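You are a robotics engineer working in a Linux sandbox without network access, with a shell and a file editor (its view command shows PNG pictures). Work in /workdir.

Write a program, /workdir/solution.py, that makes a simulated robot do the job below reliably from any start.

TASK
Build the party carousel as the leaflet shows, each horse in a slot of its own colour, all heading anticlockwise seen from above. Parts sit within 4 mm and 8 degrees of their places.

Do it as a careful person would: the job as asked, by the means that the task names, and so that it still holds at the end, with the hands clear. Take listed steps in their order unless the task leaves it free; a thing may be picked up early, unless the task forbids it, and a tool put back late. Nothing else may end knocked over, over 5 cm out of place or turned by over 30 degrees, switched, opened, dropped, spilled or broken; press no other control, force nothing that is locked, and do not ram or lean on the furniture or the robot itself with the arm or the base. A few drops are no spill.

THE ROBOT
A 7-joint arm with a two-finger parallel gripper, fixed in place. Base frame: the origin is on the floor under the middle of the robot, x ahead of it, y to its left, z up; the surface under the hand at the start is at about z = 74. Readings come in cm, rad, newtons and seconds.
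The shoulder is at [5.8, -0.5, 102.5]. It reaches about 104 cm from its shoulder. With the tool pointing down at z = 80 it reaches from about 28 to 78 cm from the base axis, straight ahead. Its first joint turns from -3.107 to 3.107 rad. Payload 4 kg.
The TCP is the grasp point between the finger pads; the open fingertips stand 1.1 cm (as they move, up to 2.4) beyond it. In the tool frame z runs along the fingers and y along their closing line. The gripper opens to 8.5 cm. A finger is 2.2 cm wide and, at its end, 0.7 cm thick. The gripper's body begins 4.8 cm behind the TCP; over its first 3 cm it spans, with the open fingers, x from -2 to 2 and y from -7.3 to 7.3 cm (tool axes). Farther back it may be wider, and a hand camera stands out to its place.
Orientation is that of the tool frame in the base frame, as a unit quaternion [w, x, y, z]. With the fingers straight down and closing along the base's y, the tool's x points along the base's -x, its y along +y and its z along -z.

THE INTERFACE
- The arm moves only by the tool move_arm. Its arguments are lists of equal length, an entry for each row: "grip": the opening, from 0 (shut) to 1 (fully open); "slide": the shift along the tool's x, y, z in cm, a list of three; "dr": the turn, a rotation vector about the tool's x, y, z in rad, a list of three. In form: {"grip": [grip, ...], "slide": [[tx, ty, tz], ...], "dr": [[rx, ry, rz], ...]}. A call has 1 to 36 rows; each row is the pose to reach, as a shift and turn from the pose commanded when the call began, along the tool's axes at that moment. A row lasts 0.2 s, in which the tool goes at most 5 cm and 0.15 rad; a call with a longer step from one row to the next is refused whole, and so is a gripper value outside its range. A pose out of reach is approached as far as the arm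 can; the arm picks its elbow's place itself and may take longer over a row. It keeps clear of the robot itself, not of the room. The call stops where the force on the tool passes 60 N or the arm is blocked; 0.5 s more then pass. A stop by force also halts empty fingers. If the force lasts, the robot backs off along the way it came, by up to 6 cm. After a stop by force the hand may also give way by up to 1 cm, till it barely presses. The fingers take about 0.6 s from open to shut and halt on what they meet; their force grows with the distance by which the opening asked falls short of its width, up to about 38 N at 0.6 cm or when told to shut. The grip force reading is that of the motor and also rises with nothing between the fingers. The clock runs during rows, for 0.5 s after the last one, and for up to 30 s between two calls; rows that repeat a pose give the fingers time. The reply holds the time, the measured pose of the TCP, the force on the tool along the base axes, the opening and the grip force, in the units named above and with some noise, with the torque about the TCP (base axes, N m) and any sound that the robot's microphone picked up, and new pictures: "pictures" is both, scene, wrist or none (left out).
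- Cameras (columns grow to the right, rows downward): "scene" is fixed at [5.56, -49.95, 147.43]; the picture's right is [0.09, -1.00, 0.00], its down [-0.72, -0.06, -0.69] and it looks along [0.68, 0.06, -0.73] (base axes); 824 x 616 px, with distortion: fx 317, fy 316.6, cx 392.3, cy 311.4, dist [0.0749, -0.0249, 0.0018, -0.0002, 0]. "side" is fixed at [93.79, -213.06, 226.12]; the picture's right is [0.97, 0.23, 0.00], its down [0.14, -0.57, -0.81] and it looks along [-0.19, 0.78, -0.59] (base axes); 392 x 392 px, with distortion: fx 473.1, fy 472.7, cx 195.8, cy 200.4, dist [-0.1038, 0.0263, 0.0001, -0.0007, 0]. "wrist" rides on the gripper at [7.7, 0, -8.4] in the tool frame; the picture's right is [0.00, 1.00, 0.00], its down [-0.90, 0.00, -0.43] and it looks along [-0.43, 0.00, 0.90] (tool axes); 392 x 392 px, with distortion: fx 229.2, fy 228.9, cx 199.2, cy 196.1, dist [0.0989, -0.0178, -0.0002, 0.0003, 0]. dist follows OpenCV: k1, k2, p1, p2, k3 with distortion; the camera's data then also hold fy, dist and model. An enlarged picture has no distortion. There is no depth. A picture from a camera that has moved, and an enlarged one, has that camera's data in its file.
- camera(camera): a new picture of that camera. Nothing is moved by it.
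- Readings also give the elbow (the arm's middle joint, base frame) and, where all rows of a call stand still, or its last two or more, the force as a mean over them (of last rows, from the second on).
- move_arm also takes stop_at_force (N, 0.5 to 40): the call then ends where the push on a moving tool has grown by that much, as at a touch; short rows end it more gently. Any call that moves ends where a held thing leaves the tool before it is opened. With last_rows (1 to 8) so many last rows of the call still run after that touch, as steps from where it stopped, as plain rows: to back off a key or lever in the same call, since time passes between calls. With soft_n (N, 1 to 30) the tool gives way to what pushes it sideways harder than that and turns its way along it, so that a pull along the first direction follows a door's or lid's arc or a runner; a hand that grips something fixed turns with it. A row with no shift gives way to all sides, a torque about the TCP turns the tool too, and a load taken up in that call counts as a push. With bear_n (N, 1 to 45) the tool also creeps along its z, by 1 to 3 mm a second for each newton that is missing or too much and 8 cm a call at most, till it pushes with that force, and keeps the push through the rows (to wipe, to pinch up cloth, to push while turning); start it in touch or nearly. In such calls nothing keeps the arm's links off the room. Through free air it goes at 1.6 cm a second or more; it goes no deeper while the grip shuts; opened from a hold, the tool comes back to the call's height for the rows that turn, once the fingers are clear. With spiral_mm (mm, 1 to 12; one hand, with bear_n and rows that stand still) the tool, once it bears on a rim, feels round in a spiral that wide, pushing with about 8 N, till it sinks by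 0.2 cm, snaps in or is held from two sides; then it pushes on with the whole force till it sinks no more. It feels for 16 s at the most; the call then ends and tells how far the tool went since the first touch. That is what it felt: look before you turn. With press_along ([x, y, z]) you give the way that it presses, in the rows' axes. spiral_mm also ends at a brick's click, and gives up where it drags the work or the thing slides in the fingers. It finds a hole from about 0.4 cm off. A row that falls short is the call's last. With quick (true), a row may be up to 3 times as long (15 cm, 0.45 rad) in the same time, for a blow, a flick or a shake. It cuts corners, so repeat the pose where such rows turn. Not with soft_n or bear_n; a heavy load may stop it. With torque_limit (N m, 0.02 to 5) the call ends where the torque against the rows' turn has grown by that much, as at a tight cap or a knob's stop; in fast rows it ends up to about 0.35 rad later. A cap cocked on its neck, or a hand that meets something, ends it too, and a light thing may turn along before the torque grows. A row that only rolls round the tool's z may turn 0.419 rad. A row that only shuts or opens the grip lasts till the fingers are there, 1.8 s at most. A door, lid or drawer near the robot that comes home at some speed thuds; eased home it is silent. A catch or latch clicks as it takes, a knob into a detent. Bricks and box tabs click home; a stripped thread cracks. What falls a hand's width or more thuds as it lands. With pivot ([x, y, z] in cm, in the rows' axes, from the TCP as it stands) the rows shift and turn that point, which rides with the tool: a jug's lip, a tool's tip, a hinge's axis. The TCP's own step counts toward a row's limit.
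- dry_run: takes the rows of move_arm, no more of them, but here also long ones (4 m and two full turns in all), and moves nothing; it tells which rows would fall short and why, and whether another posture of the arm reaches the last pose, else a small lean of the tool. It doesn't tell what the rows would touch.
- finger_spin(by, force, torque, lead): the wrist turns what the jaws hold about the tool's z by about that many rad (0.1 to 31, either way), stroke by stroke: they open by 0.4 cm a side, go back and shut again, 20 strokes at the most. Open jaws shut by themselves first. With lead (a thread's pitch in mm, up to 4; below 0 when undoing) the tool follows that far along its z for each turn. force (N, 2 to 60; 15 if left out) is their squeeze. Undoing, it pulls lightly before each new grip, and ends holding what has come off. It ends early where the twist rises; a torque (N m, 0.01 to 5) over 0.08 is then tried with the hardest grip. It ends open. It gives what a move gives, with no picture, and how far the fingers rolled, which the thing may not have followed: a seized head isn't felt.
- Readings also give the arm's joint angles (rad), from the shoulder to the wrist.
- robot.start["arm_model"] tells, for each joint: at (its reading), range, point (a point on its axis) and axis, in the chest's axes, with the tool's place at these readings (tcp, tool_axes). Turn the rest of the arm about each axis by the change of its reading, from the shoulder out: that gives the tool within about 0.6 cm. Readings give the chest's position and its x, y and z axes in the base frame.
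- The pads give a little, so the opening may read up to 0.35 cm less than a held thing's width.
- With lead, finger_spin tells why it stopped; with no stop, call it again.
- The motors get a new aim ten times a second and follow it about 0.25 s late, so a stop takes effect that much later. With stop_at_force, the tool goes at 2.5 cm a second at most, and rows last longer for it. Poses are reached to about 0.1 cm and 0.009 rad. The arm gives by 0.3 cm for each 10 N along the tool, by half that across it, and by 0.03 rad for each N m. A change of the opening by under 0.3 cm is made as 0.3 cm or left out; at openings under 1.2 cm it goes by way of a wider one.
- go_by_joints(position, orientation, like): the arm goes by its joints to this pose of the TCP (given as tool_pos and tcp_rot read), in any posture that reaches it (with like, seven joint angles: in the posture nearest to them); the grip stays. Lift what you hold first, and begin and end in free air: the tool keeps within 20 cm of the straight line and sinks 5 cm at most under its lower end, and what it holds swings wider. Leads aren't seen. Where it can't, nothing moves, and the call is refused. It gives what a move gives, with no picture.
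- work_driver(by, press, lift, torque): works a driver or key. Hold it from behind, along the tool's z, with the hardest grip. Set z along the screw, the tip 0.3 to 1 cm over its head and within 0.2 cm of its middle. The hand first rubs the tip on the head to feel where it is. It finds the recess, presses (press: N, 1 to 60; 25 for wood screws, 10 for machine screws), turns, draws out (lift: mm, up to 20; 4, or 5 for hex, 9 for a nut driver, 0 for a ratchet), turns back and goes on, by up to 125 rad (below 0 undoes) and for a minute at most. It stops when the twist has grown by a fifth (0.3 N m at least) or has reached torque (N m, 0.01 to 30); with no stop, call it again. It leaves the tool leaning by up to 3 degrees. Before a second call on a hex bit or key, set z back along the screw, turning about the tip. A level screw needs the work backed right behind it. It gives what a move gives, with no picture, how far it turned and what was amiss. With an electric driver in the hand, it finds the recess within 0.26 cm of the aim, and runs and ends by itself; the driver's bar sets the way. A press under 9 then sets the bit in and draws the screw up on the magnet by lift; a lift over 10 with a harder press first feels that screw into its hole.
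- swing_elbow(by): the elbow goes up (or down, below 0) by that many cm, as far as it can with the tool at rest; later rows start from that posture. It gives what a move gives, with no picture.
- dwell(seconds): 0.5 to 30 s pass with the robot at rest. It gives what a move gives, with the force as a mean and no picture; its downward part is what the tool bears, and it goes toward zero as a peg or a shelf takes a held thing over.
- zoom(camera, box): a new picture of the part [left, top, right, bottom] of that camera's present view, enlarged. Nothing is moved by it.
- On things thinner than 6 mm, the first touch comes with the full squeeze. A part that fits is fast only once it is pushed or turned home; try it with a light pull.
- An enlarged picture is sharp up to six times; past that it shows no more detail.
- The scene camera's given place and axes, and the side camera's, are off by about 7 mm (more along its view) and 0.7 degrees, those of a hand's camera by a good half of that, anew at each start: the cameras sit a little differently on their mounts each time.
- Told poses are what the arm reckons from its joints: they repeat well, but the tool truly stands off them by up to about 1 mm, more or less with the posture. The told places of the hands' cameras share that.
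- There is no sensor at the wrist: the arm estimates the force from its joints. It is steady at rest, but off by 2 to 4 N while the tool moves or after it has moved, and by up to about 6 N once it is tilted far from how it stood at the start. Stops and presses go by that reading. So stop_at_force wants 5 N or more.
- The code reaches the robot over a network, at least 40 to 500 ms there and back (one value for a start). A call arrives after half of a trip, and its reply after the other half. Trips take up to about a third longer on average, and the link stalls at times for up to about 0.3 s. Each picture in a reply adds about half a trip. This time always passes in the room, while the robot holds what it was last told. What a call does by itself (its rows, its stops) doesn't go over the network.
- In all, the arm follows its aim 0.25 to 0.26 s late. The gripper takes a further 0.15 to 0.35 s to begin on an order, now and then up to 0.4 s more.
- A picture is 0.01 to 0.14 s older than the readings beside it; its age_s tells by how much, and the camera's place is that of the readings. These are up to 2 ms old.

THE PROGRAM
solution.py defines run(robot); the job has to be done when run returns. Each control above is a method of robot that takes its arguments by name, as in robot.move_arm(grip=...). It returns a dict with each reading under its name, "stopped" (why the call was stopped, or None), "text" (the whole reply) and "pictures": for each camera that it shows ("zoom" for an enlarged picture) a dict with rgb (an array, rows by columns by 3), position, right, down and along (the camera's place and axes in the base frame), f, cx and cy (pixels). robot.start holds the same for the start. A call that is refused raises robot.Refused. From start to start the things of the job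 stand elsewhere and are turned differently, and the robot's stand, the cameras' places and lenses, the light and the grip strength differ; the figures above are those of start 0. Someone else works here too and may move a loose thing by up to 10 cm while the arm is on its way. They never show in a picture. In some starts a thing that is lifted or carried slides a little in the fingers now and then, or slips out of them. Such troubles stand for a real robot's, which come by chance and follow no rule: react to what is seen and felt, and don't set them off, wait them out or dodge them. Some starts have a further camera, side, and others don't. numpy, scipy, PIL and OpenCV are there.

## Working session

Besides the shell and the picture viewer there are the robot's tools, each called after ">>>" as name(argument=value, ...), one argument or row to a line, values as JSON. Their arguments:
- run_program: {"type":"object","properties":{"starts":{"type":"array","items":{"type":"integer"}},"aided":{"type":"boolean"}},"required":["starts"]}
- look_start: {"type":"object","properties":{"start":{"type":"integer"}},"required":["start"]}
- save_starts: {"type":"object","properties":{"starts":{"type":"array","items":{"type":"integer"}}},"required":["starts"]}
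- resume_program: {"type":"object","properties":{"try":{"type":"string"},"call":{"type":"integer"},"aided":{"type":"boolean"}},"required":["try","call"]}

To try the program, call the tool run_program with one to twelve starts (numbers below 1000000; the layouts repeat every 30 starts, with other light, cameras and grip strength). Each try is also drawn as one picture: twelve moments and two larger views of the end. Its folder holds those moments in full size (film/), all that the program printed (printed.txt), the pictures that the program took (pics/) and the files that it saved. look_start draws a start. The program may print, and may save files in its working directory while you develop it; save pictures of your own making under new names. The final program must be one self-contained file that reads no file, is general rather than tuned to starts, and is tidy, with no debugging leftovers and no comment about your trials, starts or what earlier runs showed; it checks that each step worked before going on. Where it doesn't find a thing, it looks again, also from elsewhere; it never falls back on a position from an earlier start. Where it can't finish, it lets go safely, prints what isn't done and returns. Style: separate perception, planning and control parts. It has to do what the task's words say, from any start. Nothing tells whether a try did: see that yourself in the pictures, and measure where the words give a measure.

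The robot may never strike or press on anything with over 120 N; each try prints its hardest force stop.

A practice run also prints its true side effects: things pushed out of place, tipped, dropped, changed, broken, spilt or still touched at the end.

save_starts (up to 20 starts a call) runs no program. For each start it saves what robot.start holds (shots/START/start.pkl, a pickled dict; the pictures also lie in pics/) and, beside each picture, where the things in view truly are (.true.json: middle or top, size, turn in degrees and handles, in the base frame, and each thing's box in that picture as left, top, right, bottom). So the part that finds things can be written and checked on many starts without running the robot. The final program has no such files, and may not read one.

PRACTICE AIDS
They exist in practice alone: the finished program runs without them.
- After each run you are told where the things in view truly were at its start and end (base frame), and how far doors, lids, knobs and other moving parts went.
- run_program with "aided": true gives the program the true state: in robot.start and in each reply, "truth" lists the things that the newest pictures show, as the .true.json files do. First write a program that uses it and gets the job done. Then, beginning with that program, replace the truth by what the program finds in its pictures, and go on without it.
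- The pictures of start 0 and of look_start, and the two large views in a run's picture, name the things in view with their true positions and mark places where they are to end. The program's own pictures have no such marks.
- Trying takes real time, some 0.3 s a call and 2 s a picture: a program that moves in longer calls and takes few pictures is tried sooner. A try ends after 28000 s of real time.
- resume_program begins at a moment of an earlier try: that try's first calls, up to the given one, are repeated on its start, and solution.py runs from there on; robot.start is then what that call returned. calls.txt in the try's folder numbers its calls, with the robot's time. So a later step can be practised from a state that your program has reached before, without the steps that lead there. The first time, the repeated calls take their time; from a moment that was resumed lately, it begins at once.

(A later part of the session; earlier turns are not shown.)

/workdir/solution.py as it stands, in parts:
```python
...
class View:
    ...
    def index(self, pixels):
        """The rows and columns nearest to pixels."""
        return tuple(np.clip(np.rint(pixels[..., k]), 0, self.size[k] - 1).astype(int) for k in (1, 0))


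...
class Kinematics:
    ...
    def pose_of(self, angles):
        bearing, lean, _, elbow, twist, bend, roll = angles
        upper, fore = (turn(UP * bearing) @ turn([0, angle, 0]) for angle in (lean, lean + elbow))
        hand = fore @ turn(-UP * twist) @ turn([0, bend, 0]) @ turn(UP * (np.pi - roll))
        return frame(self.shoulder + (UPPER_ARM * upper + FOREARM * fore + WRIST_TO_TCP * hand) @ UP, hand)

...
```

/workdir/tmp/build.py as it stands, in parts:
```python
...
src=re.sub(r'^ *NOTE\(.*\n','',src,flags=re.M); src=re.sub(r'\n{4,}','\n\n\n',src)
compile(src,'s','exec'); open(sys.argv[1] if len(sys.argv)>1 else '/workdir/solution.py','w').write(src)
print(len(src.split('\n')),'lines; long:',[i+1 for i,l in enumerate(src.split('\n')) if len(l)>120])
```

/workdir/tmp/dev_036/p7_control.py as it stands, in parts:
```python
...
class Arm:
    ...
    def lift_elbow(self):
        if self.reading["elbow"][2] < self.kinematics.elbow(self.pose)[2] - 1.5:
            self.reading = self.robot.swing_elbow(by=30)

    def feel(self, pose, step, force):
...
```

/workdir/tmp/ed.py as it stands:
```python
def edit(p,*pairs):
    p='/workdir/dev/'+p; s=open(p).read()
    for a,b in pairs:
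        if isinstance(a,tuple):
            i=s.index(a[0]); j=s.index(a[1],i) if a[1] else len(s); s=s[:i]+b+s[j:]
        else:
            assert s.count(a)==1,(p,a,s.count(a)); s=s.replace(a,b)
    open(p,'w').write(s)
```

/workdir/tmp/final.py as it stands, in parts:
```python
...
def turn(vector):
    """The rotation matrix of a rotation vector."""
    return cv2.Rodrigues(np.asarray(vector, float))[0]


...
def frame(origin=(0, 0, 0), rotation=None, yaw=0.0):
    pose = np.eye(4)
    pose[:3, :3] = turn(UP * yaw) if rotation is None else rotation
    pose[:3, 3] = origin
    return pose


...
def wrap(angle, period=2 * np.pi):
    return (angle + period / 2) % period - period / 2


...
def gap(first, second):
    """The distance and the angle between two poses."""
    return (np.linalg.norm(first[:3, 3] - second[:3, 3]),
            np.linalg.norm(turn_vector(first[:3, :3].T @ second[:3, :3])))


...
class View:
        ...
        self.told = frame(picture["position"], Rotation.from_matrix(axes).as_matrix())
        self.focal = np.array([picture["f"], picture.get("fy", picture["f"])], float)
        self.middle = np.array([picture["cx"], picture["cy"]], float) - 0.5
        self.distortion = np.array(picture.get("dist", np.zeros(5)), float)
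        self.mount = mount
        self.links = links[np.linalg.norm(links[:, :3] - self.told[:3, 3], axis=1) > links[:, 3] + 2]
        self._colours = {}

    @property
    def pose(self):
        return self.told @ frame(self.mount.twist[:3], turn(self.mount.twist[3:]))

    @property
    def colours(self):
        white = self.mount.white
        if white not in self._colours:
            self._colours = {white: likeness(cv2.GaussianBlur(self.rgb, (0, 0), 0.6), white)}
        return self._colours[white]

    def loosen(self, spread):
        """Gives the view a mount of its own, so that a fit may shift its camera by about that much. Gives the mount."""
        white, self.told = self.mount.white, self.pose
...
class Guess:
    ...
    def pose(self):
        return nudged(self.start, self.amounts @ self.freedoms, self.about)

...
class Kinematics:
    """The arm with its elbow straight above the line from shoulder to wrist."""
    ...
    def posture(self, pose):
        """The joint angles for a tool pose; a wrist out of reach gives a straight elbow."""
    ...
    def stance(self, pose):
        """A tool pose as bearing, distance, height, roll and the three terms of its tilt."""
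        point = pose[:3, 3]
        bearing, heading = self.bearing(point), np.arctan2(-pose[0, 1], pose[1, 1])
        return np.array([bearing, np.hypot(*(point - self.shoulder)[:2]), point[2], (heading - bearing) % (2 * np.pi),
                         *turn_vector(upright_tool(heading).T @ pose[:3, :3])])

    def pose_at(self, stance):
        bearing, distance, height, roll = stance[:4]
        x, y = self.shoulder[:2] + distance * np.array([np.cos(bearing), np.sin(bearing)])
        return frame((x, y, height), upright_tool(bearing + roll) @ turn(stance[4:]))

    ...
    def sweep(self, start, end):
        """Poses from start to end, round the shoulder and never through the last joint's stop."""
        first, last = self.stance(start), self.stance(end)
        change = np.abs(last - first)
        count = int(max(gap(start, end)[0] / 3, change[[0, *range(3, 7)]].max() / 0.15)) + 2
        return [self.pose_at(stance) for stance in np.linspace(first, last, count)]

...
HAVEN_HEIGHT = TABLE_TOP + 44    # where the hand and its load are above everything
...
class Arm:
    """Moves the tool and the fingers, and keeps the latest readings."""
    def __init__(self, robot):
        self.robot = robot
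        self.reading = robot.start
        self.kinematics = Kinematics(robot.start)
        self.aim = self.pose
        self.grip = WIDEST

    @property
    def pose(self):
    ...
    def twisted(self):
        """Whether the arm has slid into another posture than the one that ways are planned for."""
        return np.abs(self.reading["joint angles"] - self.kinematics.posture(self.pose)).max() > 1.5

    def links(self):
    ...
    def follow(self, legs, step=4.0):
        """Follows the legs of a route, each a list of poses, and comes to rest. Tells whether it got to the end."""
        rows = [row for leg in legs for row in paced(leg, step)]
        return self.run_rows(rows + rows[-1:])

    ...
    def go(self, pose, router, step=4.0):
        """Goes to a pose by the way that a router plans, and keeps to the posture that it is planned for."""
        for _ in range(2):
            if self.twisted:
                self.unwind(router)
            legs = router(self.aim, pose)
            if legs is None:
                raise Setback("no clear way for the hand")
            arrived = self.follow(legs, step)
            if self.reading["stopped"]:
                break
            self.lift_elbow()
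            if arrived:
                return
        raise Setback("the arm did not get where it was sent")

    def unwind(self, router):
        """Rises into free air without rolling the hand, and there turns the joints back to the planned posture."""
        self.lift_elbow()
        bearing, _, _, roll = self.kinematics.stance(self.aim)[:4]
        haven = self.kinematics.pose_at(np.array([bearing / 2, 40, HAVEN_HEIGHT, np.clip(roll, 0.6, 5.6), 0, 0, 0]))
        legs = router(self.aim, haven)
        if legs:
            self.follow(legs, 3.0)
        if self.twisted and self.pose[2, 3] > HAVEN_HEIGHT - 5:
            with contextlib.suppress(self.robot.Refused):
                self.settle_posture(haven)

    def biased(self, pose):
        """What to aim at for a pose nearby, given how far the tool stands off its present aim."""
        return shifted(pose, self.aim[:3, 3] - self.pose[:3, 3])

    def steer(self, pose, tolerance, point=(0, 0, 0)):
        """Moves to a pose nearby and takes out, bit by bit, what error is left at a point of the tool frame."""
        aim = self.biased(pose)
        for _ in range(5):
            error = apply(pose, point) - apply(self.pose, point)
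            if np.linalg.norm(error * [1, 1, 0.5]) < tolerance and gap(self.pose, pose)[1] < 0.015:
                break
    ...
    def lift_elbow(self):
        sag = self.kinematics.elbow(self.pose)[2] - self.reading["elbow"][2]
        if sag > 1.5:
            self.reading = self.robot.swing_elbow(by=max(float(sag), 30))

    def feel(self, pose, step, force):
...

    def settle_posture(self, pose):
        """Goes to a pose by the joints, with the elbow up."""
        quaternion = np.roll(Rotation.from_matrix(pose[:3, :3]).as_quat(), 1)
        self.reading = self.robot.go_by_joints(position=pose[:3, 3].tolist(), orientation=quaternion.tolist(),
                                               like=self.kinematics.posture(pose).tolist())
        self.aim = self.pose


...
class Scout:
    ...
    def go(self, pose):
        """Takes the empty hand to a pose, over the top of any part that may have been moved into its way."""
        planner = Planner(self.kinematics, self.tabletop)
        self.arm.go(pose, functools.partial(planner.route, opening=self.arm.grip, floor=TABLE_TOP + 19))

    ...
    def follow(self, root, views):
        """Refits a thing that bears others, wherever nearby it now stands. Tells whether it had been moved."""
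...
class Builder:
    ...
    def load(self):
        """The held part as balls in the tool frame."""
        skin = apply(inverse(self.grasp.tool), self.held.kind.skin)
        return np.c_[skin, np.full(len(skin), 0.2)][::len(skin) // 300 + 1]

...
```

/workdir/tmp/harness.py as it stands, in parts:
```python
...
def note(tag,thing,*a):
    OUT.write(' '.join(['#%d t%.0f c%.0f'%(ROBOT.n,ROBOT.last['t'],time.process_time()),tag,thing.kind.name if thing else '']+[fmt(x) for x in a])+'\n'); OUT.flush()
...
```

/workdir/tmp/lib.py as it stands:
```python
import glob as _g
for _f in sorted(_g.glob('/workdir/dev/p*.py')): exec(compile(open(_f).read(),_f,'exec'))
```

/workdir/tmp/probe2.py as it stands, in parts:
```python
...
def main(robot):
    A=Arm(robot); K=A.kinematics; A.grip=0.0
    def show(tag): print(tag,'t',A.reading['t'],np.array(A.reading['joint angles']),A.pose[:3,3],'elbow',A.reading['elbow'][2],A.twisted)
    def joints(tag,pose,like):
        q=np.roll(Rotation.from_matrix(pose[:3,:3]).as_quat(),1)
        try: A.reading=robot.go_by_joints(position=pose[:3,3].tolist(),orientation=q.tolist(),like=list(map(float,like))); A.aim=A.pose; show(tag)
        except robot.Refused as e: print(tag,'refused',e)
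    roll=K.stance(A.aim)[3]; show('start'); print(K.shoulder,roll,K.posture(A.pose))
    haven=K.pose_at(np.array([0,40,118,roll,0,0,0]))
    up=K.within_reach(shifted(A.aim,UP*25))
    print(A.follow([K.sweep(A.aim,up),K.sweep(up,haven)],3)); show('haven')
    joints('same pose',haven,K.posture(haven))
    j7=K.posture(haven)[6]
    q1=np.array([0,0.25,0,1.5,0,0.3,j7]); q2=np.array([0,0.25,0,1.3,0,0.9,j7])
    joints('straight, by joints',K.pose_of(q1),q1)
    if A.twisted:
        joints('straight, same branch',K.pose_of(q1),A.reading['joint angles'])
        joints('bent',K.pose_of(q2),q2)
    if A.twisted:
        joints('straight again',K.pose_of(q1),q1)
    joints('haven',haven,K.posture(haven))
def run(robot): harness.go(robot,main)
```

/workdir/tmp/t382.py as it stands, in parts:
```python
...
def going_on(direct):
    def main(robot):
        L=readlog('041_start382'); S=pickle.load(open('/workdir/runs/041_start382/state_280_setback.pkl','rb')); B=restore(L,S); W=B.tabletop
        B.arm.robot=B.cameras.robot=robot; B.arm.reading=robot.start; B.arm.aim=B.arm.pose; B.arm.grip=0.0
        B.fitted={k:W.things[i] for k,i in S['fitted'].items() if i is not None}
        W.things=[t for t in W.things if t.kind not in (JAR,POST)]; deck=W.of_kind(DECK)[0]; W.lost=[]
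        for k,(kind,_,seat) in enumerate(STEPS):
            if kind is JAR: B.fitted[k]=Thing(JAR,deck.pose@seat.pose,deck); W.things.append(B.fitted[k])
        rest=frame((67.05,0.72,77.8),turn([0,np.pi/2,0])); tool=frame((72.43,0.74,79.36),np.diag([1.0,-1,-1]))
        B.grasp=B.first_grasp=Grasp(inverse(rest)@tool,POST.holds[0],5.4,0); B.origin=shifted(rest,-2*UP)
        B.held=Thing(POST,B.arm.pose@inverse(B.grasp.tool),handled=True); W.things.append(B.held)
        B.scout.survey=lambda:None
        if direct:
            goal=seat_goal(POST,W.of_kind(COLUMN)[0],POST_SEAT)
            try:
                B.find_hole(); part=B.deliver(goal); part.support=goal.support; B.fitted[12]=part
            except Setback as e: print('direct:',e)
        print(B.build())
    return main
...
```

```bash
cd /workdir && cat > tmp/fk.py <<'E'
import sys; sys.path.insert(0,'/workdir/tmp')
from lib import *
import pickle
np.set_printoptions(precision=2,suppress=True,linewidth=200)
J=pickle.load(open('/workdir/tmp/joints.pkl','rb')); S=J['028_start22'][0][3]; M=S['arm_model']; K=Kinematics(S)
chest=frame(S['chest position'],np.transpose(S['chest axes']))
def fk(q):
    T=np.eye(4)
    for a,p,ax,x in zip(M['at'],M['point'],M['axis'],q):
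        R=turn(np.array(ax)*(x-a)); T=T@frame(np.array(p)-R@p,R)
    return chest@T@frame(M['tcp'],np.transpose(M['tool_axes']))
def wander(a,b):
    P=[fk(q) for q in np.linspace(a,b,41)]; X=np.array([p[:3,3] for p in P]); d=X[-1]-X[0]; s=np.clip((X-X[0])@d/max(d@d,1e-9),0,1)
    return 'off %.1f sink %.1f turn %.2f'%(np.linalg.norm(X-X[0]-s[:,None]*d,axis=1).max(),min(X[0,2],X[-1,2])-X[:,2].min(),max(min(gap(p,P[0])[1],gap(p,P[-1])[1]) for p in P))
if __name__=='__main__':
    h=[0.82,0.39,1.34,1.2,2.75,-1.83,-2.75]; s=[0.75,0.35,1.07,1.53,2.14,-0.47,-2.36]
    print(fk(h)[:3,3],fk(s)[:3,3])
    q1=[0,0.25,0,1.5,0,0.3,0]; q2=[0,0.25,0,1.3,0,0.9,0]
    for n,a,b in (('h-h',h,K.posture(fk(h))),('h-q1',h,q1),('h-s',h,s),('s-q2',s,q2),('s-q1',s,q1)): print(n,wander(a,b))
    for run,R in J.items():
        if int(run[:3])>=16 and len(R)>3 and R[2][1]=='go_by_joints' and (R[1][3]['joint angles'][5]<0.3 or R[2][3]['t']-R[1][3]['t']>9): print(run,np.array(R[1][3]['joint angles']),np.array(R[2][3]['joint angles']),'%.1f'%(R[2][3]['t']-R[1][3]['t']),wander(R[1][3]['joint angles'],R[2][3]['joint angles']))
E
OMP_NUM_THREADS=1 python3 tmp/fk.py | cut -c1-200 | head -24
```

```text
[ 46.3    0.13 117.95] [ 74.69  -0.13 123.43]
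h-h off 47.0 sink 0.0 turn 1.71
h-q1 off 21.8 sink 0.5 turn 0.80
h-s off 5.1 sink 1.4 turn 0.56
s-q2 off 15.3 sink 0.0 turn 0.45
s-q1 off 9.1 sink 0.0 turn 0.31
017_start100 [-0.56  0.38 -1.07  1.41  0.34  1.54  2.66] [ 0.5   0.41  0.02  1.16 -0.01  1.57 -2.53] 16.9 off 1.5 sink 1.3 turn 2.59
017_start101 [-0.58  0.4  -1.15  1.42  0.36  1.55  2.6 ] [ 0.33  0.4   0.    1.18 -0.    1.56 -2.53] 16.7 off 1.6 sink 1.5 turn 2.66
017_start102 [ 2.16 -0.73  1.37  1.48  0.74  1.78  2.46] [ 0.28  0.48 -0.01  1.05  0.    1.61 -2.54] 16.4 off 19.9 sink 0.0 turn 2.66
017_start103 [-0.79  0.65 -1.59  1.42  0.65  1.7   2.44] [ 0.58  0.46  0.01  1.09 -0.01  1.6  -2.53] 16.0 off 4.5 sink 4.4 turn 2.55
017_start104 [ 1.21  0.29  0.02  1.34 -0.01  1.51  1.96] [ 0.24  0.47  0.03  1.07 -0.01  1.6  -2.52] 14.8 off 5.6 sink 0.0 turn 2.72
017_start105 [ 0.95  0.27 -0.09  1.37  0.02  1.5   2.1 ] [ 0.43  0.45  0.03  1.11 -0.01  1.59 -2.53] 15.5 off 2.4 sink 0.0 turn 2.63
017_start106 [ 1.04  0.28 -0.07  1.35  0.02  1.51  2.03] [ 0.41  0.45  0.05  1.1  -0.03  1.59 -2.52] 15.3 off 3.1 sink 0.0 turn 2.65
017_start108 [ 0.92  0.36 -0.12  1.25  0.04  1.54  2.11] [ 0.48  0.29  0.    1.33  0.    1.51 -2.54] 15.1 off 1.5 sink 0.0 turn 2.60
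017_start109 [-0.23  0.34 -0.87  1.4   0.26  1.52  2.52] [-0.34  0.19  0.09  1.47 -0.02  1.48 -2.52] 16.5 off 3.1 sink 1.1 turn 3.04
022_start110 [ 0.05  0.42 -0.69  1.25  0.26  1.56  2.45] [ 0.34  0.23  0.03  1.42 -0.01  1.49 -2.53] 16.2 off 0.7 sink 0.7 turn 2.66
022_start111 [-0.28  0.45 -0.95  1.29  0.36  1.58  2.53] [ 0.57  0.34  0.04  1.26 -0.01  1.54 -2.53] 16.6 off 1.5 sink 1.4 turn 2.56
022_start112 [ 0.93  0.26 -0.03  1.38  0.01  1.5   2.18] [ 0.37  0.53  0.04  0.98 -0.02  1.64 -2.52] 15.4 off 2.7 sink 0.0 turn 2.66
023_start110 [ 0.05  0.42 -0.69  1.24  0.26  1.56  2.45] [ 0.35  0.23  0.04  1.42 -0.01  1.49 -2.52] 16.1 off 0.7 sink 0.7 turn 2.66
023_start111 [-0.28  0.45 -0.95  1.29  0.36  1.58  2.53] [ 0.57  0.34  0.04  1.27 -0.01  1.53 -2.52] 16.5 off 1.5 sink 1.5 turn 2.56
023_start112 [ 0.93  0.26 -0.03  1.38  0.01  1.5   2.18] [ 0.36  0.53  0.02  0.98 -0.01  1.64 -2.53] 15.4 off 2.7 sink 0.0 turn 2.66
023_start113 [ 0.88  0.34 -0.1   1.28  0.03  1.53  2.16] [ 0.48  0.33  0.03  1.28 -0.01  1.52 -2.53] 15.6 off 1.4 sink 0.0 turn 2.61
023_start114 [ 0.91  0.26 -0.12  1.39  0.03  1.5   2.12] [ 0.44  0.3   0.02  1.33 -0.01  1.52 -2.53] 15.3 off 1.7 sink 0.0 turn 2.63
023_start115 [ 0.28  0.58 -0.47  0.94  0.25  1.67  2.49] [ 0.43  0.49  0.03  1.03 -0.01  1.62 -2.53] 16.2 off 0.4 sink 0.4 turn 2.63
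```

```bash
cd /workdir && python3 - <<'E'
s=open('tmp/probe2.py').read()
i=s.index("    joints('same pose'"); j=s.index("def run")
s=s[:i]+'''    j7=K.posture(haven)[6]
    def Q(j4,j5,j6): return np.array([0,0.25,0,j4,j5,j6,j7-j5])
    joints('straight, same branch',K.pose_of(Q(1.5,0,0.3)),A.reading['joint angles'])
    joints('tool above the forearm',K.pose_of(Q(1.5,0,-0.3)),Q(1.5,0,-0.3))
    if A.reading['joint angles'][4]>1:
        joints('tool beside the forearm',K.pose_of(Q(1.5,1.2,-0.5)),Q(1.5,1.2,-0.5))
        joints('tool above the forearm',K.pose_of(Q(1.5,0,-0.3)),Q(1.5,0,-0.3))
    joints('bent',K.pose_of(Q(1.3,0,0.9)),Q(1.3,0,0.9))
    joints('haven',haven,K.posture(haven))
'''+s[j:]
open('solution.py','w').write(s)
E
```

```text
(no output)
```

>>> resume_program(
  try="036_start382",
  call=352,
)

```text
start 382: the program ran to its end; ended at 598 s after 5 calls; force stops 0; side effects: carousel post is still touched; picture: runs/047_start382/film.png
truly, at the start (base frame, cm): carousel base middle [54.9, 18.4, 75.8], turned -45.0 degrees; pink horse middle [34.1, 38.2, 79.6], turned -45.0 degrees; blue horse middle [23.2, 39.9, 79.6], turned -45.0 degrees; green horse middle [36.1, 27.3, 79.6], turned -45.0 degrees; pink horse middle [40.5, 31.8, 79.6], turned -45.0 degrees; blue horse middle [27.7, 44.5, 79.6], turned -45.0 degrees; green horse middle [29.6, 33.6, 79.6], turned -45.0 degrees; striped column middle [64.0, 35.8, 81.0], turned -58.0 degrees; carousel deck middle [72.0, -3.9, 74.9], turned -166.0 degrees; favour jar middle [35.2, 56.5, 76.1], turned -37.0 degrees; favour jar middle [38.7, 63.5, 76.1], turned -26.0 degrees; favour jar middle [16.4, 45.2, 76.1], turned -1.0 degrees; favour jar middle [43.8,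 55.1, 76.1], turned 158.0 degrees; upper post middle [93.4, 13.9, 77.4], turned 38.0 degrees; striped canopy middle [48.8, 42.3, 76.2], turned -28.0 degrees; carousel flag middle [72.3, 29.7, 77.0], turned 14.0 degrees
truly, at the end (base frame, cm): carousel base middle [54.9, 18.4, 75.8], turned -45.0 degrees; pink horse middle [60.0, 13.4, 80.4], turned 45.0 degrees; blue horse middle [47.8, 16.5, 80.4], turned -75.0 degrees; green horse middle [53.1, 11.2, 80.4], turned -15.0 degrees; blue horse middle [62.1, 20.3, 80.4], turned 105.0 degrees; striped column middle [54.9, 18.4, 82.8], turned -45.0 degrees; carousel deck middle [54.9, 18.4, 86.8], turned -135.0 degrees; favour jar middle [54.9, 12.0, 88.4], turned -80.0 degrees; favour jar middle [61.4, 18.4, 88.4], turned -71.0 degrees; favour jar middle [54.9, 24.7, 88.4], turned -45.0 degrees; favour jar middle [48.6, 18.3, 88.4], turned 175.0 degrees; upper post middle [44.0, 0.0, 116.4], turned 89.0 degrees; striped canopy middle [48.8, 42.3, 76.2], turned -28.0 degrees; carousel flag middle [72.3, 29.7, 77.0], turned 14.0 degrees
start t 571.9 [ 0.24  1.14  0.67  0.89  2.51 -1.28 -2.86] [72.43  0.74 79.36] elbow 119.7 True
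[  6.01   0.01 102.49] 3.1306044306336576 [ 0.01  1.09  0.    0.87 -0.    1.18 -0.01]
True
haven t 576.9 [ 0.82  0.39  1.34  1.2   2.75 -1.83 -2.75] [ 46.16   0.08 118.  ] elbow 141.21 True
straight, same branch t 581.5 [ 0.75  0.35  1.07  1.52  2.14 -0.48 -2.36] [ 74.8   -0.   123.43] elbow 141.68 True
tool above the forearm t 590.1 [ 0.    0.25  0.01  1.5   0.02 -0.3  -0.03] [ 78.1    0.02 141.36] elbow 143.21 True
bent t 594.3 [-0.04  0.25 -0.05  1.3   0.02  0.9  -0.02] [ 67.58   0.03 120.06] elbow 143.2 False
haven t 597.5 [-0.04  0.21 -0.05  1.19  0.01  1.74 -0.02] [ 45.97   0.03 117.99] elbow 143.59 False
```

```bash
cd /workdir && cp solution.py tmp/probe3.py; cp tmp/fallback_036.py solution.py
```

```text
(no output)
```

```bash
cd /workdir && grep -n "def close" -A5 dev/p1_geometry.py && python3 - <<'E'
import sys; sys.path.insert(0,'tmp')
from ed import edit
edit('p7_control.py',
('''        return np.abs(self.reading["joint angles"] - self.kinematics.posture(self.pose)).max() > 1.5
''','''        return np.abs(self.joints - self.kinematics.posture(self.pose)).max() > 1.5
'''),
('''    @property
    def twisted(self):''','''    @property
    def joints(self):
        return np.array(self.reading["joint angles"])

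    @property
    def twisted(self):'''),
('''        for _ in range(2):
            if self.twisted:
''','''        distance, angle = gap(self.aim, pose)
        for posture_matters in (distance > 3 or angle > 0.3, True):
            if posture_matters and self.twisted:
'''),
(('''    def unwind(self, router):''','''    def biased('''),'''    def unwind(self, router):
        """Rises into free air without rolling the hand, and there turns the joints back to the planned posture.

        A wrist that is bent backward is first straightened, and then lined up with the elbow.
        """
        self.lift_elbow()
        bearing, _, _, roll = self.kinematics.stance(self.aim)[:4]
        haven = self.kinematics.pose_at(np.array([bearing / 2, 40, HAVEN_HEIGHT, np.clip(roll, 0.6, 5.6), 0, 0, 0]))
        legs = router(self.aim, haven)
        if legs:
            self.follow(legs, 3.0)
        if self.pose[2, 3] < HAVEN_HEIGHT - 5 or not self.twisted:
            return
        bearing, *_, roll = self.kinematics.posture(haven)
        straight, lined_up, bent = (np.array([bearing, 0.15, 0, elbow, 0, bend, roll])
                                    for elbow, bend in ((1.7, 0.3), (1.7, -0.3), (1.4, 0.9)))
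        stages = [(straight, self.joints), (lined_up, lined_up)] if self.joints[5] < 0 else []
        for angles, like in [*stages, (bent, bent)]:
            with contextlib.suppress(self.robot.Refused):
                self.settle_posture(self.kinematics.pose_of(angles), like)

'''),
('''        sag = self.kinematics.elbow(self.pose)[2] - self.reading["elbow"][2]
        if sag > 1.5:
            self.reading = self.robot.swing_elbow(by=max(float(sag), 30))
''','''        if self.reading["elbow"][2] < self.kinematics.elbow(self.pose)[2] - 1.5:
            self.reading = self.robot.swing_elbow(by=40)
'''),
(('''    def settle_posture(self, pose):''','''        self.aim = self.pose


class Cameras'''),'''    def settle_posture(self, pose, like=None):
        """Goes to a pose by the joints: with the elbow up, or else as near to some joint angles as can be."""
        quaternion = np.roll(Rotation.from_matrix(pose[:3, :3]).as_quat(), 1)
        like = self.kinematics.posture(pose) if like is None else like
        self.reading = self.robot.go_by_joints(position=pose[:3, 3].tolist(), orientation=quaternion.tolist(),
                                               like=like.tolist())
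'''))
E
sed -i 's/print(B.build())/print(len(B.build()),"undone")/' tmp/t382.py
cat > solution.py <<'E'
import sys; sys.path.insert(0,'/workdir/tmp')
import harness,t382
def run(robot): harness.go(robot,t382.going_on(robot.start['t']<575))
E
python3 tmp/build.py tmp/final.py
```

```text
67:def close(first, second):
68-    distance, angle = gap(first, second)
69-    return distance < 1.5 and angle < 0.3
70-
71-
72-class Mesh:
2418 lines; long: []
```

>>> resume_program(
  try="036_start382",
  call=352,
)

```text
start 382: the program ran to its end; ended at 699 s after 66 calls; force stops 0; side effects: none; picture: runs/048_start382/film.png
truly, at the start (base frame, cm): carousel base middle [54.9, 18.4, 75.8], turned -45.0 degrees; pink horse middle [34.1, 38.2, 79.6], turned -45.0 degrees; blue horse middle [23.2, 39.9, 79.6], turned -45.0 degrees; green horse middle [36.1, 27.3, 79.6], turned -45.0 degrees; pink horse middle [40.5, 31.8, 79.6], turned -45.0 degrees; blue horse middle [27.7, 44.5, 79.6], turned -45.0 degrees; green horse middle [29.6, 33.6, 79.6], turned -45.0 degrees; striped column middle [64.0, 35.8, 81.0], turned -58.0 degrees; carousel deck middle [72.0, -3.9, 74.9], turned -166.0 degrees; favour jar middle [35.2, 56.5, 76.1], turned -37.0 degrees; favour jar middle [38.7, 63.5, 76.1], turned -26.0 degrees; favour jar middle [16.4, 45.2, 76.1], turned -1.0 degrees; favour jar middle [43.8, 55.1, 76.1], turned 158.0 degrees; upper post middle [93.4, 13.9, 77.4], turned 38.0 degrees; striped canopy middle [48.8, 42.3, 76.2], turned -28.0 degrees; carousel flag middle [72.3, 29.7, 77.0], turned 14.0 degrees
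truly, at the end (base frame, cm): carousel base middle [54.9, 18.4, 75.8], turned -45.0 degrees; pink horse middle [60.0, 13.4, 80.4], turned 45.0 degrees; blue horse middle [47.8, 16.5, 80.4], turned -75.0 degrees; green horse middle [53.1, 11.2, 80.4], turned -15.0 degrees; blue horse middle [62.1, 20.3, 80.4], turned 105.0 degrees; striped column middle [54.9, 18.4, 82.8], turned -45.0 degrees; carousel deck middle [54.9, 18.4, 86.8], turned -135.0 degrees; favour jar middle [54.9, 12.0, 88.4], turned -80.0 degrees; favour jar middle [61.4, 18.4, 88.4], turned -71.0 degrees; favour jar middle [54.9, 24.7, 88.4], turned -45.0 degrees; favour jar middle [48.6, 18.3, 88.4], turned 175.0 degrees; upper post middle [55.0, 18.4, 91.2], turned 45.0 degrees; striped canopy middle [55.0, 18.4, 94.2], turned -40.0 degrees; carousel flag middle [55.6, 17.8, 98.2], turned -44.0 degrees
0 undone
```

>>> resume_program(
  try="036_start382",
  call=355,
)

```text
start 382: the program ran to its end; ended at 764 s after 100 calls; force stops 0; side effects: none; picture: runs/049_start382/film.png
truly, at the start (base frame, cm): carousel base middle [54.9, 18.4, 75.8], turned -45.0 degrees; pink horse middle [34.1, 38.2, 79.6], turned -45.0 degrees; blue horse middle [23.2, 39.9, 79.6], turned -45.0 degrees; green horse middle [36.1, 27.3, 79.6], turned -45.0 degrees; pink horse middle [40.5, 31.8, 79.6], turned -45.0 degrees; blue horse middle [27.7, 44.5, 79.6], turned -45.0 degrees; green horse middle [29.6, 33.6, 79.6], turned -45.0 degrees; striped column middle [64.0, 35.8, 81.0], turned -58.0 degrees; carousel deck middle [72.0, -3.9, 74.9], turned -166.0 degrees; favour jar middle [35.2, 56.5, 76.1], turned -37.0 degrees; favour jar middle [38.7, 63.5, 76.1],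 turned -26.0 degrees; favour jar middle [16.4, 45.2, 76.1], turned -1.0 degrees; favour jar middle [43.8, 55.1, 76.1], turned 158.0 degrees; upper post middle [93.4, 13.9, 77.4], turned 38.0 degrees; striped canopy middle [48.8, 42.3, 76.2], turned -28.0 degrees; carousel flag middle [72.3, 29.7, 77.0], turned 14.0 degrees
truly, at the end (base frame, cm): carousel base middle [54.9, 18.4, 75.8], turned -45.0 degrees; pink horse middle [60.0, 13.4, 80.4], turned 45.0 degrees; blue horse middle [47.8, 16.5, 80.4], turned -75.0 degrees; green horse middle [53.1, 11.2, 80.4], turned -15.0 degrees; blue horse middle [62.1, 20.3, 80.4], turned 105.0 degrees; striped column middle [54.9, 18.4, 82.8], turned -45.0 degrees; carousel deck middle [54.9, 18.4, 86.8], turned -135.0 degrees; favour jar middle [54.9, 12.0, 88.4], turned -80.0 degrees; favour jar middle [61.4, 18.4, 88.4], turned -71.0 degrees; favour jar middle [54.9, 24.7, 88.4], turned -45.0 degrees; favour jar middle [48.6, 18.3, 88.4], turned 175.0 degrees; upper post middle [55.0, 18.4, 91.2], turned 45.0 degrees; striped canopy middle [55.0, 18.4, 94.2], turned -44.0 degrees; carousel flag middle [55.6, 17.8, 98.2], turned -44.0 degrees
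0 undone
```

```bash
cd /workdir && cp tmp/fallback_036.py solution.py; for r in runs/048* runs/049*; do echo $r; grep "unw\|PRINT\|STOP\|hole\|seated\|detour\|EXC" $r/notes.txt | sed 's/  */ /g' | cut -c1-130; done
```

```text
runs/048_start382
#0 t572 c2 unwind [ 0.24 1.14 0.67 0.89 2.51 -1.28 -2.86] [72.43 0.74 79.36][-179.9 -0. -0.2]
#5 t597 c2 unwound [-0.04 0.15 -0.05 1.4 0.01 0.91 -0.02] [ 63.44 0.37 120.98][-169.1 0.5 -60.7] False
#7 t603 c2 hole post <0.99 n177 [ 0. 0. -0. -0.45 -0.02 -0.09]> -7.09 0.57
#20 t623 c4 seated post <0.93 n262 [ 0.02 -0.02 0.03 0.08 0.09 0. ]> <0.50 n155 [ 0.05 0. 0. 0. 0. -0.03]> [-0.01 -0.04 0.03][-0. 
#41 t657 c7 seated canopy <0.92 n593 [ 0.06 0.04 0.04 -0.05 0.01 4.3 ]> <0.54 n101 [-0. 0.02 0. 0. 0. 0.17]> [0.06 0.01 0.04][-0. 
#65 t692 c10 seated flag <0.98 n168 [-0.02 -0. -0.03 -0.12 0.05 0.76]> <0.72 n184 [-0. 0.01 0. 0. 0. -0.03]> [-0.01 -0.02 -0.04][-
runs/049_start382
#0 t585 c2 unwind [ 1.04 2.11 3.06 1.84 1.81 -1.67 -3.06] [ 53.27 12.88 107.9 ][105.9 -26. 81.4]
#2 t590 c2 unwound [ 1.04 1.19 2.59 1.35 2.11 -2.05 -3.06] [ 48.63 7.81 117.98][145.6 -59.2 36.1] True
#4 t592 c2 unwind [ 1.05 1.19 2.59 1.35 2.1 -2.06 -3.05] [ 48.57 8.72 117.95][147.2 -57.4 36.1]
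#9 t611 c2 unwound [ 0.06 0.15 -0.04 1.4 0.01 0.9 -0.99] [ 63.1 5.82 121.02][-138.2 65.1 -47.3] False
#34 t661 c4 hole post <0.99 n170 [0. 0. 0.01 4.55 0.07 0.25]> -11.09 0.54
#47 t683 c5 STOP stopped in row 17: the force on the tool changed by as much as was asked; the commanded po [ 0.8 -0.3 5.6]
#51 t687 c6 seated post <0.90 n292 [-0.05 0.05 -0.01 -0.05 0.14 0. ]> <0.48 n198 [-0.06 0.06 -0.01 0. 0. 0.08]> [0. 0. 0.][-0.1 0.
#76 t723 c9 seated canopy <0.95 n599 [-0.01 -0.01 0.02 -0.04 -0.06 0.1 ]> <0.51 n103 [-0.02 0. 0. 0. 0. 0.02]> [ 0.01 -0.01 0.02][
#96 t757 c13 seated flag <0.96 n167 [ 0.04 0.01 -0.03 -0.04 0.02 0.22]> <0.77 n181 [ 0.01 -0. 0. 0. 0. -0.02]> [ 0.01 0.03 -0.03][
```

```bash
cd /workdir && python3 - <<'E'
import sys; sys.path.insert(0,'tmp')
from ed import edit
edit('p7_control.py',
('''            self.follow(legs, 3.0)
        if self.pose''','''            self.follow(legs, 3.0)
            self.lift_elbow()
        if self.pose'''))
E
cat > tmp/twist.py <<'E'
"""practice only: flips the wrist before some routes"""
import harness,lib,os,time
from lib import *
rng=np.random.default_rng([os.getpid(),int(time.time()*1e3)%100000])
_go=Arm.go; _u=Arm.unwind
def twist(A,router):
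    K=A.kinematics; bearing,_,_,roll=K.stance(A.aim)[:4]; haven=K.pose_at(np.array([bearing/2,40,118,np.clip(roll,0.6,5.6),0,0,0]))
    legs=router(A.aim,haven)
    if not legs or not A.follow(legs,3): return
    b,*_,r=K.posture(haven); side=rng.choice([-2.2,2.2]); r2=np.clip(wrap(r-side,2*np.pi),-2.8,2.8)
    for q in ([b,.15,0,1.4,0,.9,r],[b,.15,0,1.7,0,-.3,r],[b,.15,0,1.7,side,-.5,r2]):
        try: A.settle_posture(K.pose_of(q),np.array(q))
        except A.robot.Refused: harness.note('twist refused',None,np.array(q)); return
    s=K.stance(A.aim); A.follow([K.sweep(A.aim,K.pose_at(np.array([s[0],rng.uniform(42,54),112,s[3],0,rng.uniform(0,0.3),0])))],3)
def go(A,pose,router,step=4.0):
    if gap(A.aim,pose)[0]>6 and rng.random()<(0.35 if step==3.0 else 0.1): twist(A,router)
    return _go(A,pose,router,step)
def unwind(s,router):
    a=s.joints; t=s.reading['t']; _u(s,router); harness.note('unwind',None,'held' if s.grip==0 else 'free',a,s.joints,s.twisted,'%.0fs'%(s.reading['t']-t))
Arm.go=go; Arm.unwind=unwind
E
cat > solution.py <<'E'
import sys; sys.path.insert(0,'/workdir/tmp')
import harness,twist
def run(robot): harness.go(robot)
E
python3 tmp/build.py tmp/final.py
```

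```text
2419 lines; long: []
```

>>> run_program(
  starts=[3,27,29],
  aided=true,
)

```text
start 3: the program ran to its end; ended at 1141 s after 576 calls; force stops 0; side effects: none; picture: runs/050_start3/film.png
truly, at the start (base frame, cm): carousel base middle [41.5, -15.8, 75.8], turned 90.0 degrees; pink horse middle [38.9, 9.8, 79.6], turned -93.0 degrees; blue horse middle [33.0, 19.1, 79.6], turned -93.0 degrees; green horse middle [32.1, 1.1, 79.6], turned -93.0 degrees; pink horse middle [38.5, 0.8, 79.6], turned -93.0 degrees; blue horse middle [39.4, 18.8, 79.6], turned -93.0 degrees; green horse middle [32.6, 10.1, 79.6], turned -93.0 degrees; striped column middle [63.6, -20.1, 81.0], turned -170.0 degrees; carousel deck middle [47.3, -54.8, 74.9], turned -178.0 degrees; favour jar middle [65.8, 12.5, 76.1], turned 42.0 degrees; favour jar middle [37.6, 28.1, 76.1], turned 122.0 degrees; favour jar middle [58.9, -6.7, 76.1], turned -170.0 degrees; favour jar middle [53.6, 18.6, 76.1], turned -107.0 degrees; upper post middle [74.4, -38.7, 77.4], turned 43.0 degrees; striped canopy middle [54.3, 4.0, 76.2], turned -89.0 degrees; carousel flag middle [66.9, -35.6, 77.0], turned 8.0 degrees
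truly, at the end (base frame, cm): carousel base middle [41.4, -15.8, 75.8], turned 91.0 degrees; pink horse middle [41.5, -23.2, 80.4], turned 1.0 degrees; blue horse middle [35.0, -12.1, 80.4], turned -119.0 degrees; green horse middle [35.1, -19.6, 80.4], turned -60.0 degrees; pink horse middle [41.4, -8.4, 80.4], turned -179.0 degrees; blue horse middle [47.9, -19.4, 80.4], turned 61.0 degrees; green horse middle [47.8, -12.0, 80.4], turned 121.0 degrees; striped column middle [41.4, -15.7, 82.8], turned -179.0 degrees; carousel deck middle [41.5, -15.8, 86.8], turned 91.0 degrees; favour jar middle [36.9, -11.3, 88.4], turned 14.0 degrees; favour jar middle [37.0, -20.2, 88.4], turned 50.0 degrees; favour jar middle [45.9, -20.3, 88.4], turned -95.0 degrees; favour jar middle [46.0, -11.1, 88.4], turned -136.0 degrees; upper post middle [41.4, -15.8, 91.2], turned 91.0 degrees; striped canopy middle [41.5, -15.8, 94.2], turned -134.0 degrees; carousel flag middle [41.5, -14.9, 98.2], turned 91.0 degrees
Setback: the arm did not get where it was sent.
Setback: the arm did not get where it was sent.
Setback: the jar has moved.
Setback: the jar was not where it had been.
The carousel is built.

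start 27: the program ran to its end; ended at 1265 s after 614 calls; force stops 0; side effects: none; picture: runs/050_start27/film.png
truly, at the start (base frame, cm): carousel base middle [55.1, 20.0, 75.8], turned -43.0 degrees; pink horse middle [33.8, 36.9, 79.6], turned -48.0 degrees; blue horse middle [23.0, 39.3, 79.6], turned -48.0 degrees; green horse middle [35.2, 26.0, 79.6], turned -48.0 degrees; pink horse middle [39.9, 30.3, 79.6], turned -48.0 degrees; blue horse middle [27.8, 43.6, 79.6], turned -48.0 degrees; green horse middle [29.1, 32.6, 79.6], turned -48.0 degrees; striped column middle [70.9, 32.3, 81.0], turned 63.0 degrees; carousel deck middle [71.6, 1.8, 74.9], turned -47.0 degrees; favour jar middle [24.8, 59.2, 76.1], turned 25.0 degrees; favour jar middle [16.8, 54.2, 76.1], turned 16.0 degrees; favour jar middle [60.5, 46.7, 76.1], turned -113.0 degrees; favour jar middle [36.8, 56.9, 76.1], turned 24.0 degrees; upper post middle [87.3, 21.4, 77.4], turned -110.0 degrees; striped canopy middle [47.8, 41.4, 76.2], turned -45.0 degrees; carousel flag middle [89.7, -7.5, 77.0], turned 163.0 degrees
truly, at the end (base frame, cm): carousel base middle [55.1, 20.0, 75.8], turned -43.0 degrees; pink horse middle [60.5, 15.0, 80.4], turned 47.0 degrees; blue horse middle [48.0, 17.9, 80.4], turned -73.0 degrees; green horse middle [53.4, 12.8, 80.4], turned -14.0 degrees; pink horse middle [49.5, 25.3, 80.4], turned -133.0 degrees; blue horse middle [62.0, 22.1, 80.4], turned 107.0 degrees; green horse middle [56.8, 27.2, 80.4], turned 167.0 degrees; striped column middle [55.1, 20.0, 82.8], turned -132.0 degrees; carousel deck middle [55.1, 20.1, 86.8], turned -42.0 degrees; favour jar middle [55.4, 13.7, 88.4], turned -138.0 degrees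; favour jar middle [54.9, 26.4, 88.4], turned -38.0 degrees; favour jar middle [61.4, 20.4, 88.4], turned -141.0 degrees; favour jar middle [48.6, 19.8, 88.4], turned -17.0 degrees; upper post middle [55.2, 20.0, 91.2], turned -132.0 degrees; striped canopy middle [55.2, 20.0, 94.2], turned -88.0 degrees; carousel flag middle [54.5, 20.6, 98.2], turned 137.0 degrees
Setback: the arm did not get where it was sent.
Setback: the arm did not get where it was sent.
Setback: the jar could not be set down.
Setback: the jar could not be set down.
Setback: the jar could not be set down.
Setback: the jar could not be set down.
The carousel is built.

start 29: the program ran to its end; ended at 2340 s after 972 calls; force stops 0; side effects: none; picture: runs/050_start29/film.png
truly, at the start (base frame, cm): carousel base middle [39.8, -19.5, 75.8], turned 87.0 degrees; pink horse middle [39.5, 7.1, 79.6], turned -87.0 degrees; blue horse middle [32.7, 15.8, 79.6], turned -87.0 degrees; green horse middle [33.5, -2.2, 79.6], turned -87.0 degrees; pink horse middle [39.9, -1.9, 79.6], turned -87.0 degrees; blue horse middle [39.0, 16.1, 79.6], turned -87.0 degrees; green horse middle [33.1, 6.8, 79.6], turned -87.0 degrees; striped column middle [59.2, -28.3, 81.0], turned 146.0 degrees; carousel deck middle [41.8, -46.0, 74.9], turned -93.0 degrees; favour jar middle [41.2, 28.4, 76.1], turned 99.0 degrees; favour jar middle [47.6, 24.3, 76.1], turned -143.0 degrees; favour jar middle [55.8, 17.5, 76.1], turned -69.0 degrees; favour jar middle [64.3, 18.9, 76.1], turned 39.0 degrees; upper post middle [63.6, -57.1, 77.4], turned 166.0 degrees; striped canopy middle [54.2, 5.2, 76.2], turned -94.0 degrees; carousel flag middle [65.9, -48.2, 77.0], turned 141.0 degrees
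truly, at the end (base frame, cm): carousel base middle [39.8, -19.5, 75.8], turned 87.0 degrees; pink horse middle [39.3, -26.9, 80.4], turned -3.0 degrees; blue horse middle [33.6, -15.4, 80.4], turned -123.0 degrees; green horse middle [33.2, -22.8, 80.4], turned -63.0 degrees; blue horse middle [46.0, -23.6, 80.4], turned 57.0 degrees; striped column middle [39.8, -19.5, 82.8], turned 177.0 degrees; carousel deck middle [39.8, -19.5, 86.8], turned 177.0 degrees; favour jar middle [44.5, -15.3, 88.4], turned 35.0 degrees; favour jar middle [35.1, -23.7, 88.4], turned 154.0 degrees; favour jar middle [35.5, -14.9, 88.4], turned -73.0 degrees; favour jar middle [44.0, -24.3, 88.4], turned 89.0 degrees; upper post middle [39.7, -19.5, 91.2], turned 177.0 degrees; striped canopy middle [39.7, -19.5, 94.2], turned -138.0 degrees; carousel flag middle [39.7, -18.6, 98.2], turned 88.0 degrees
Setback: the arm did not get where it was sent.
Setback: the arm did not get where it was sent.
Setback: the arm did not get where it was sent.
Setback: the arm did not get where it was sent.
Setback: the arm did not get where it was sent.
Setback: the arm did not get where it was sent.
Setback: the post first had to be put where it can be taken.
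The carousel is built.
```

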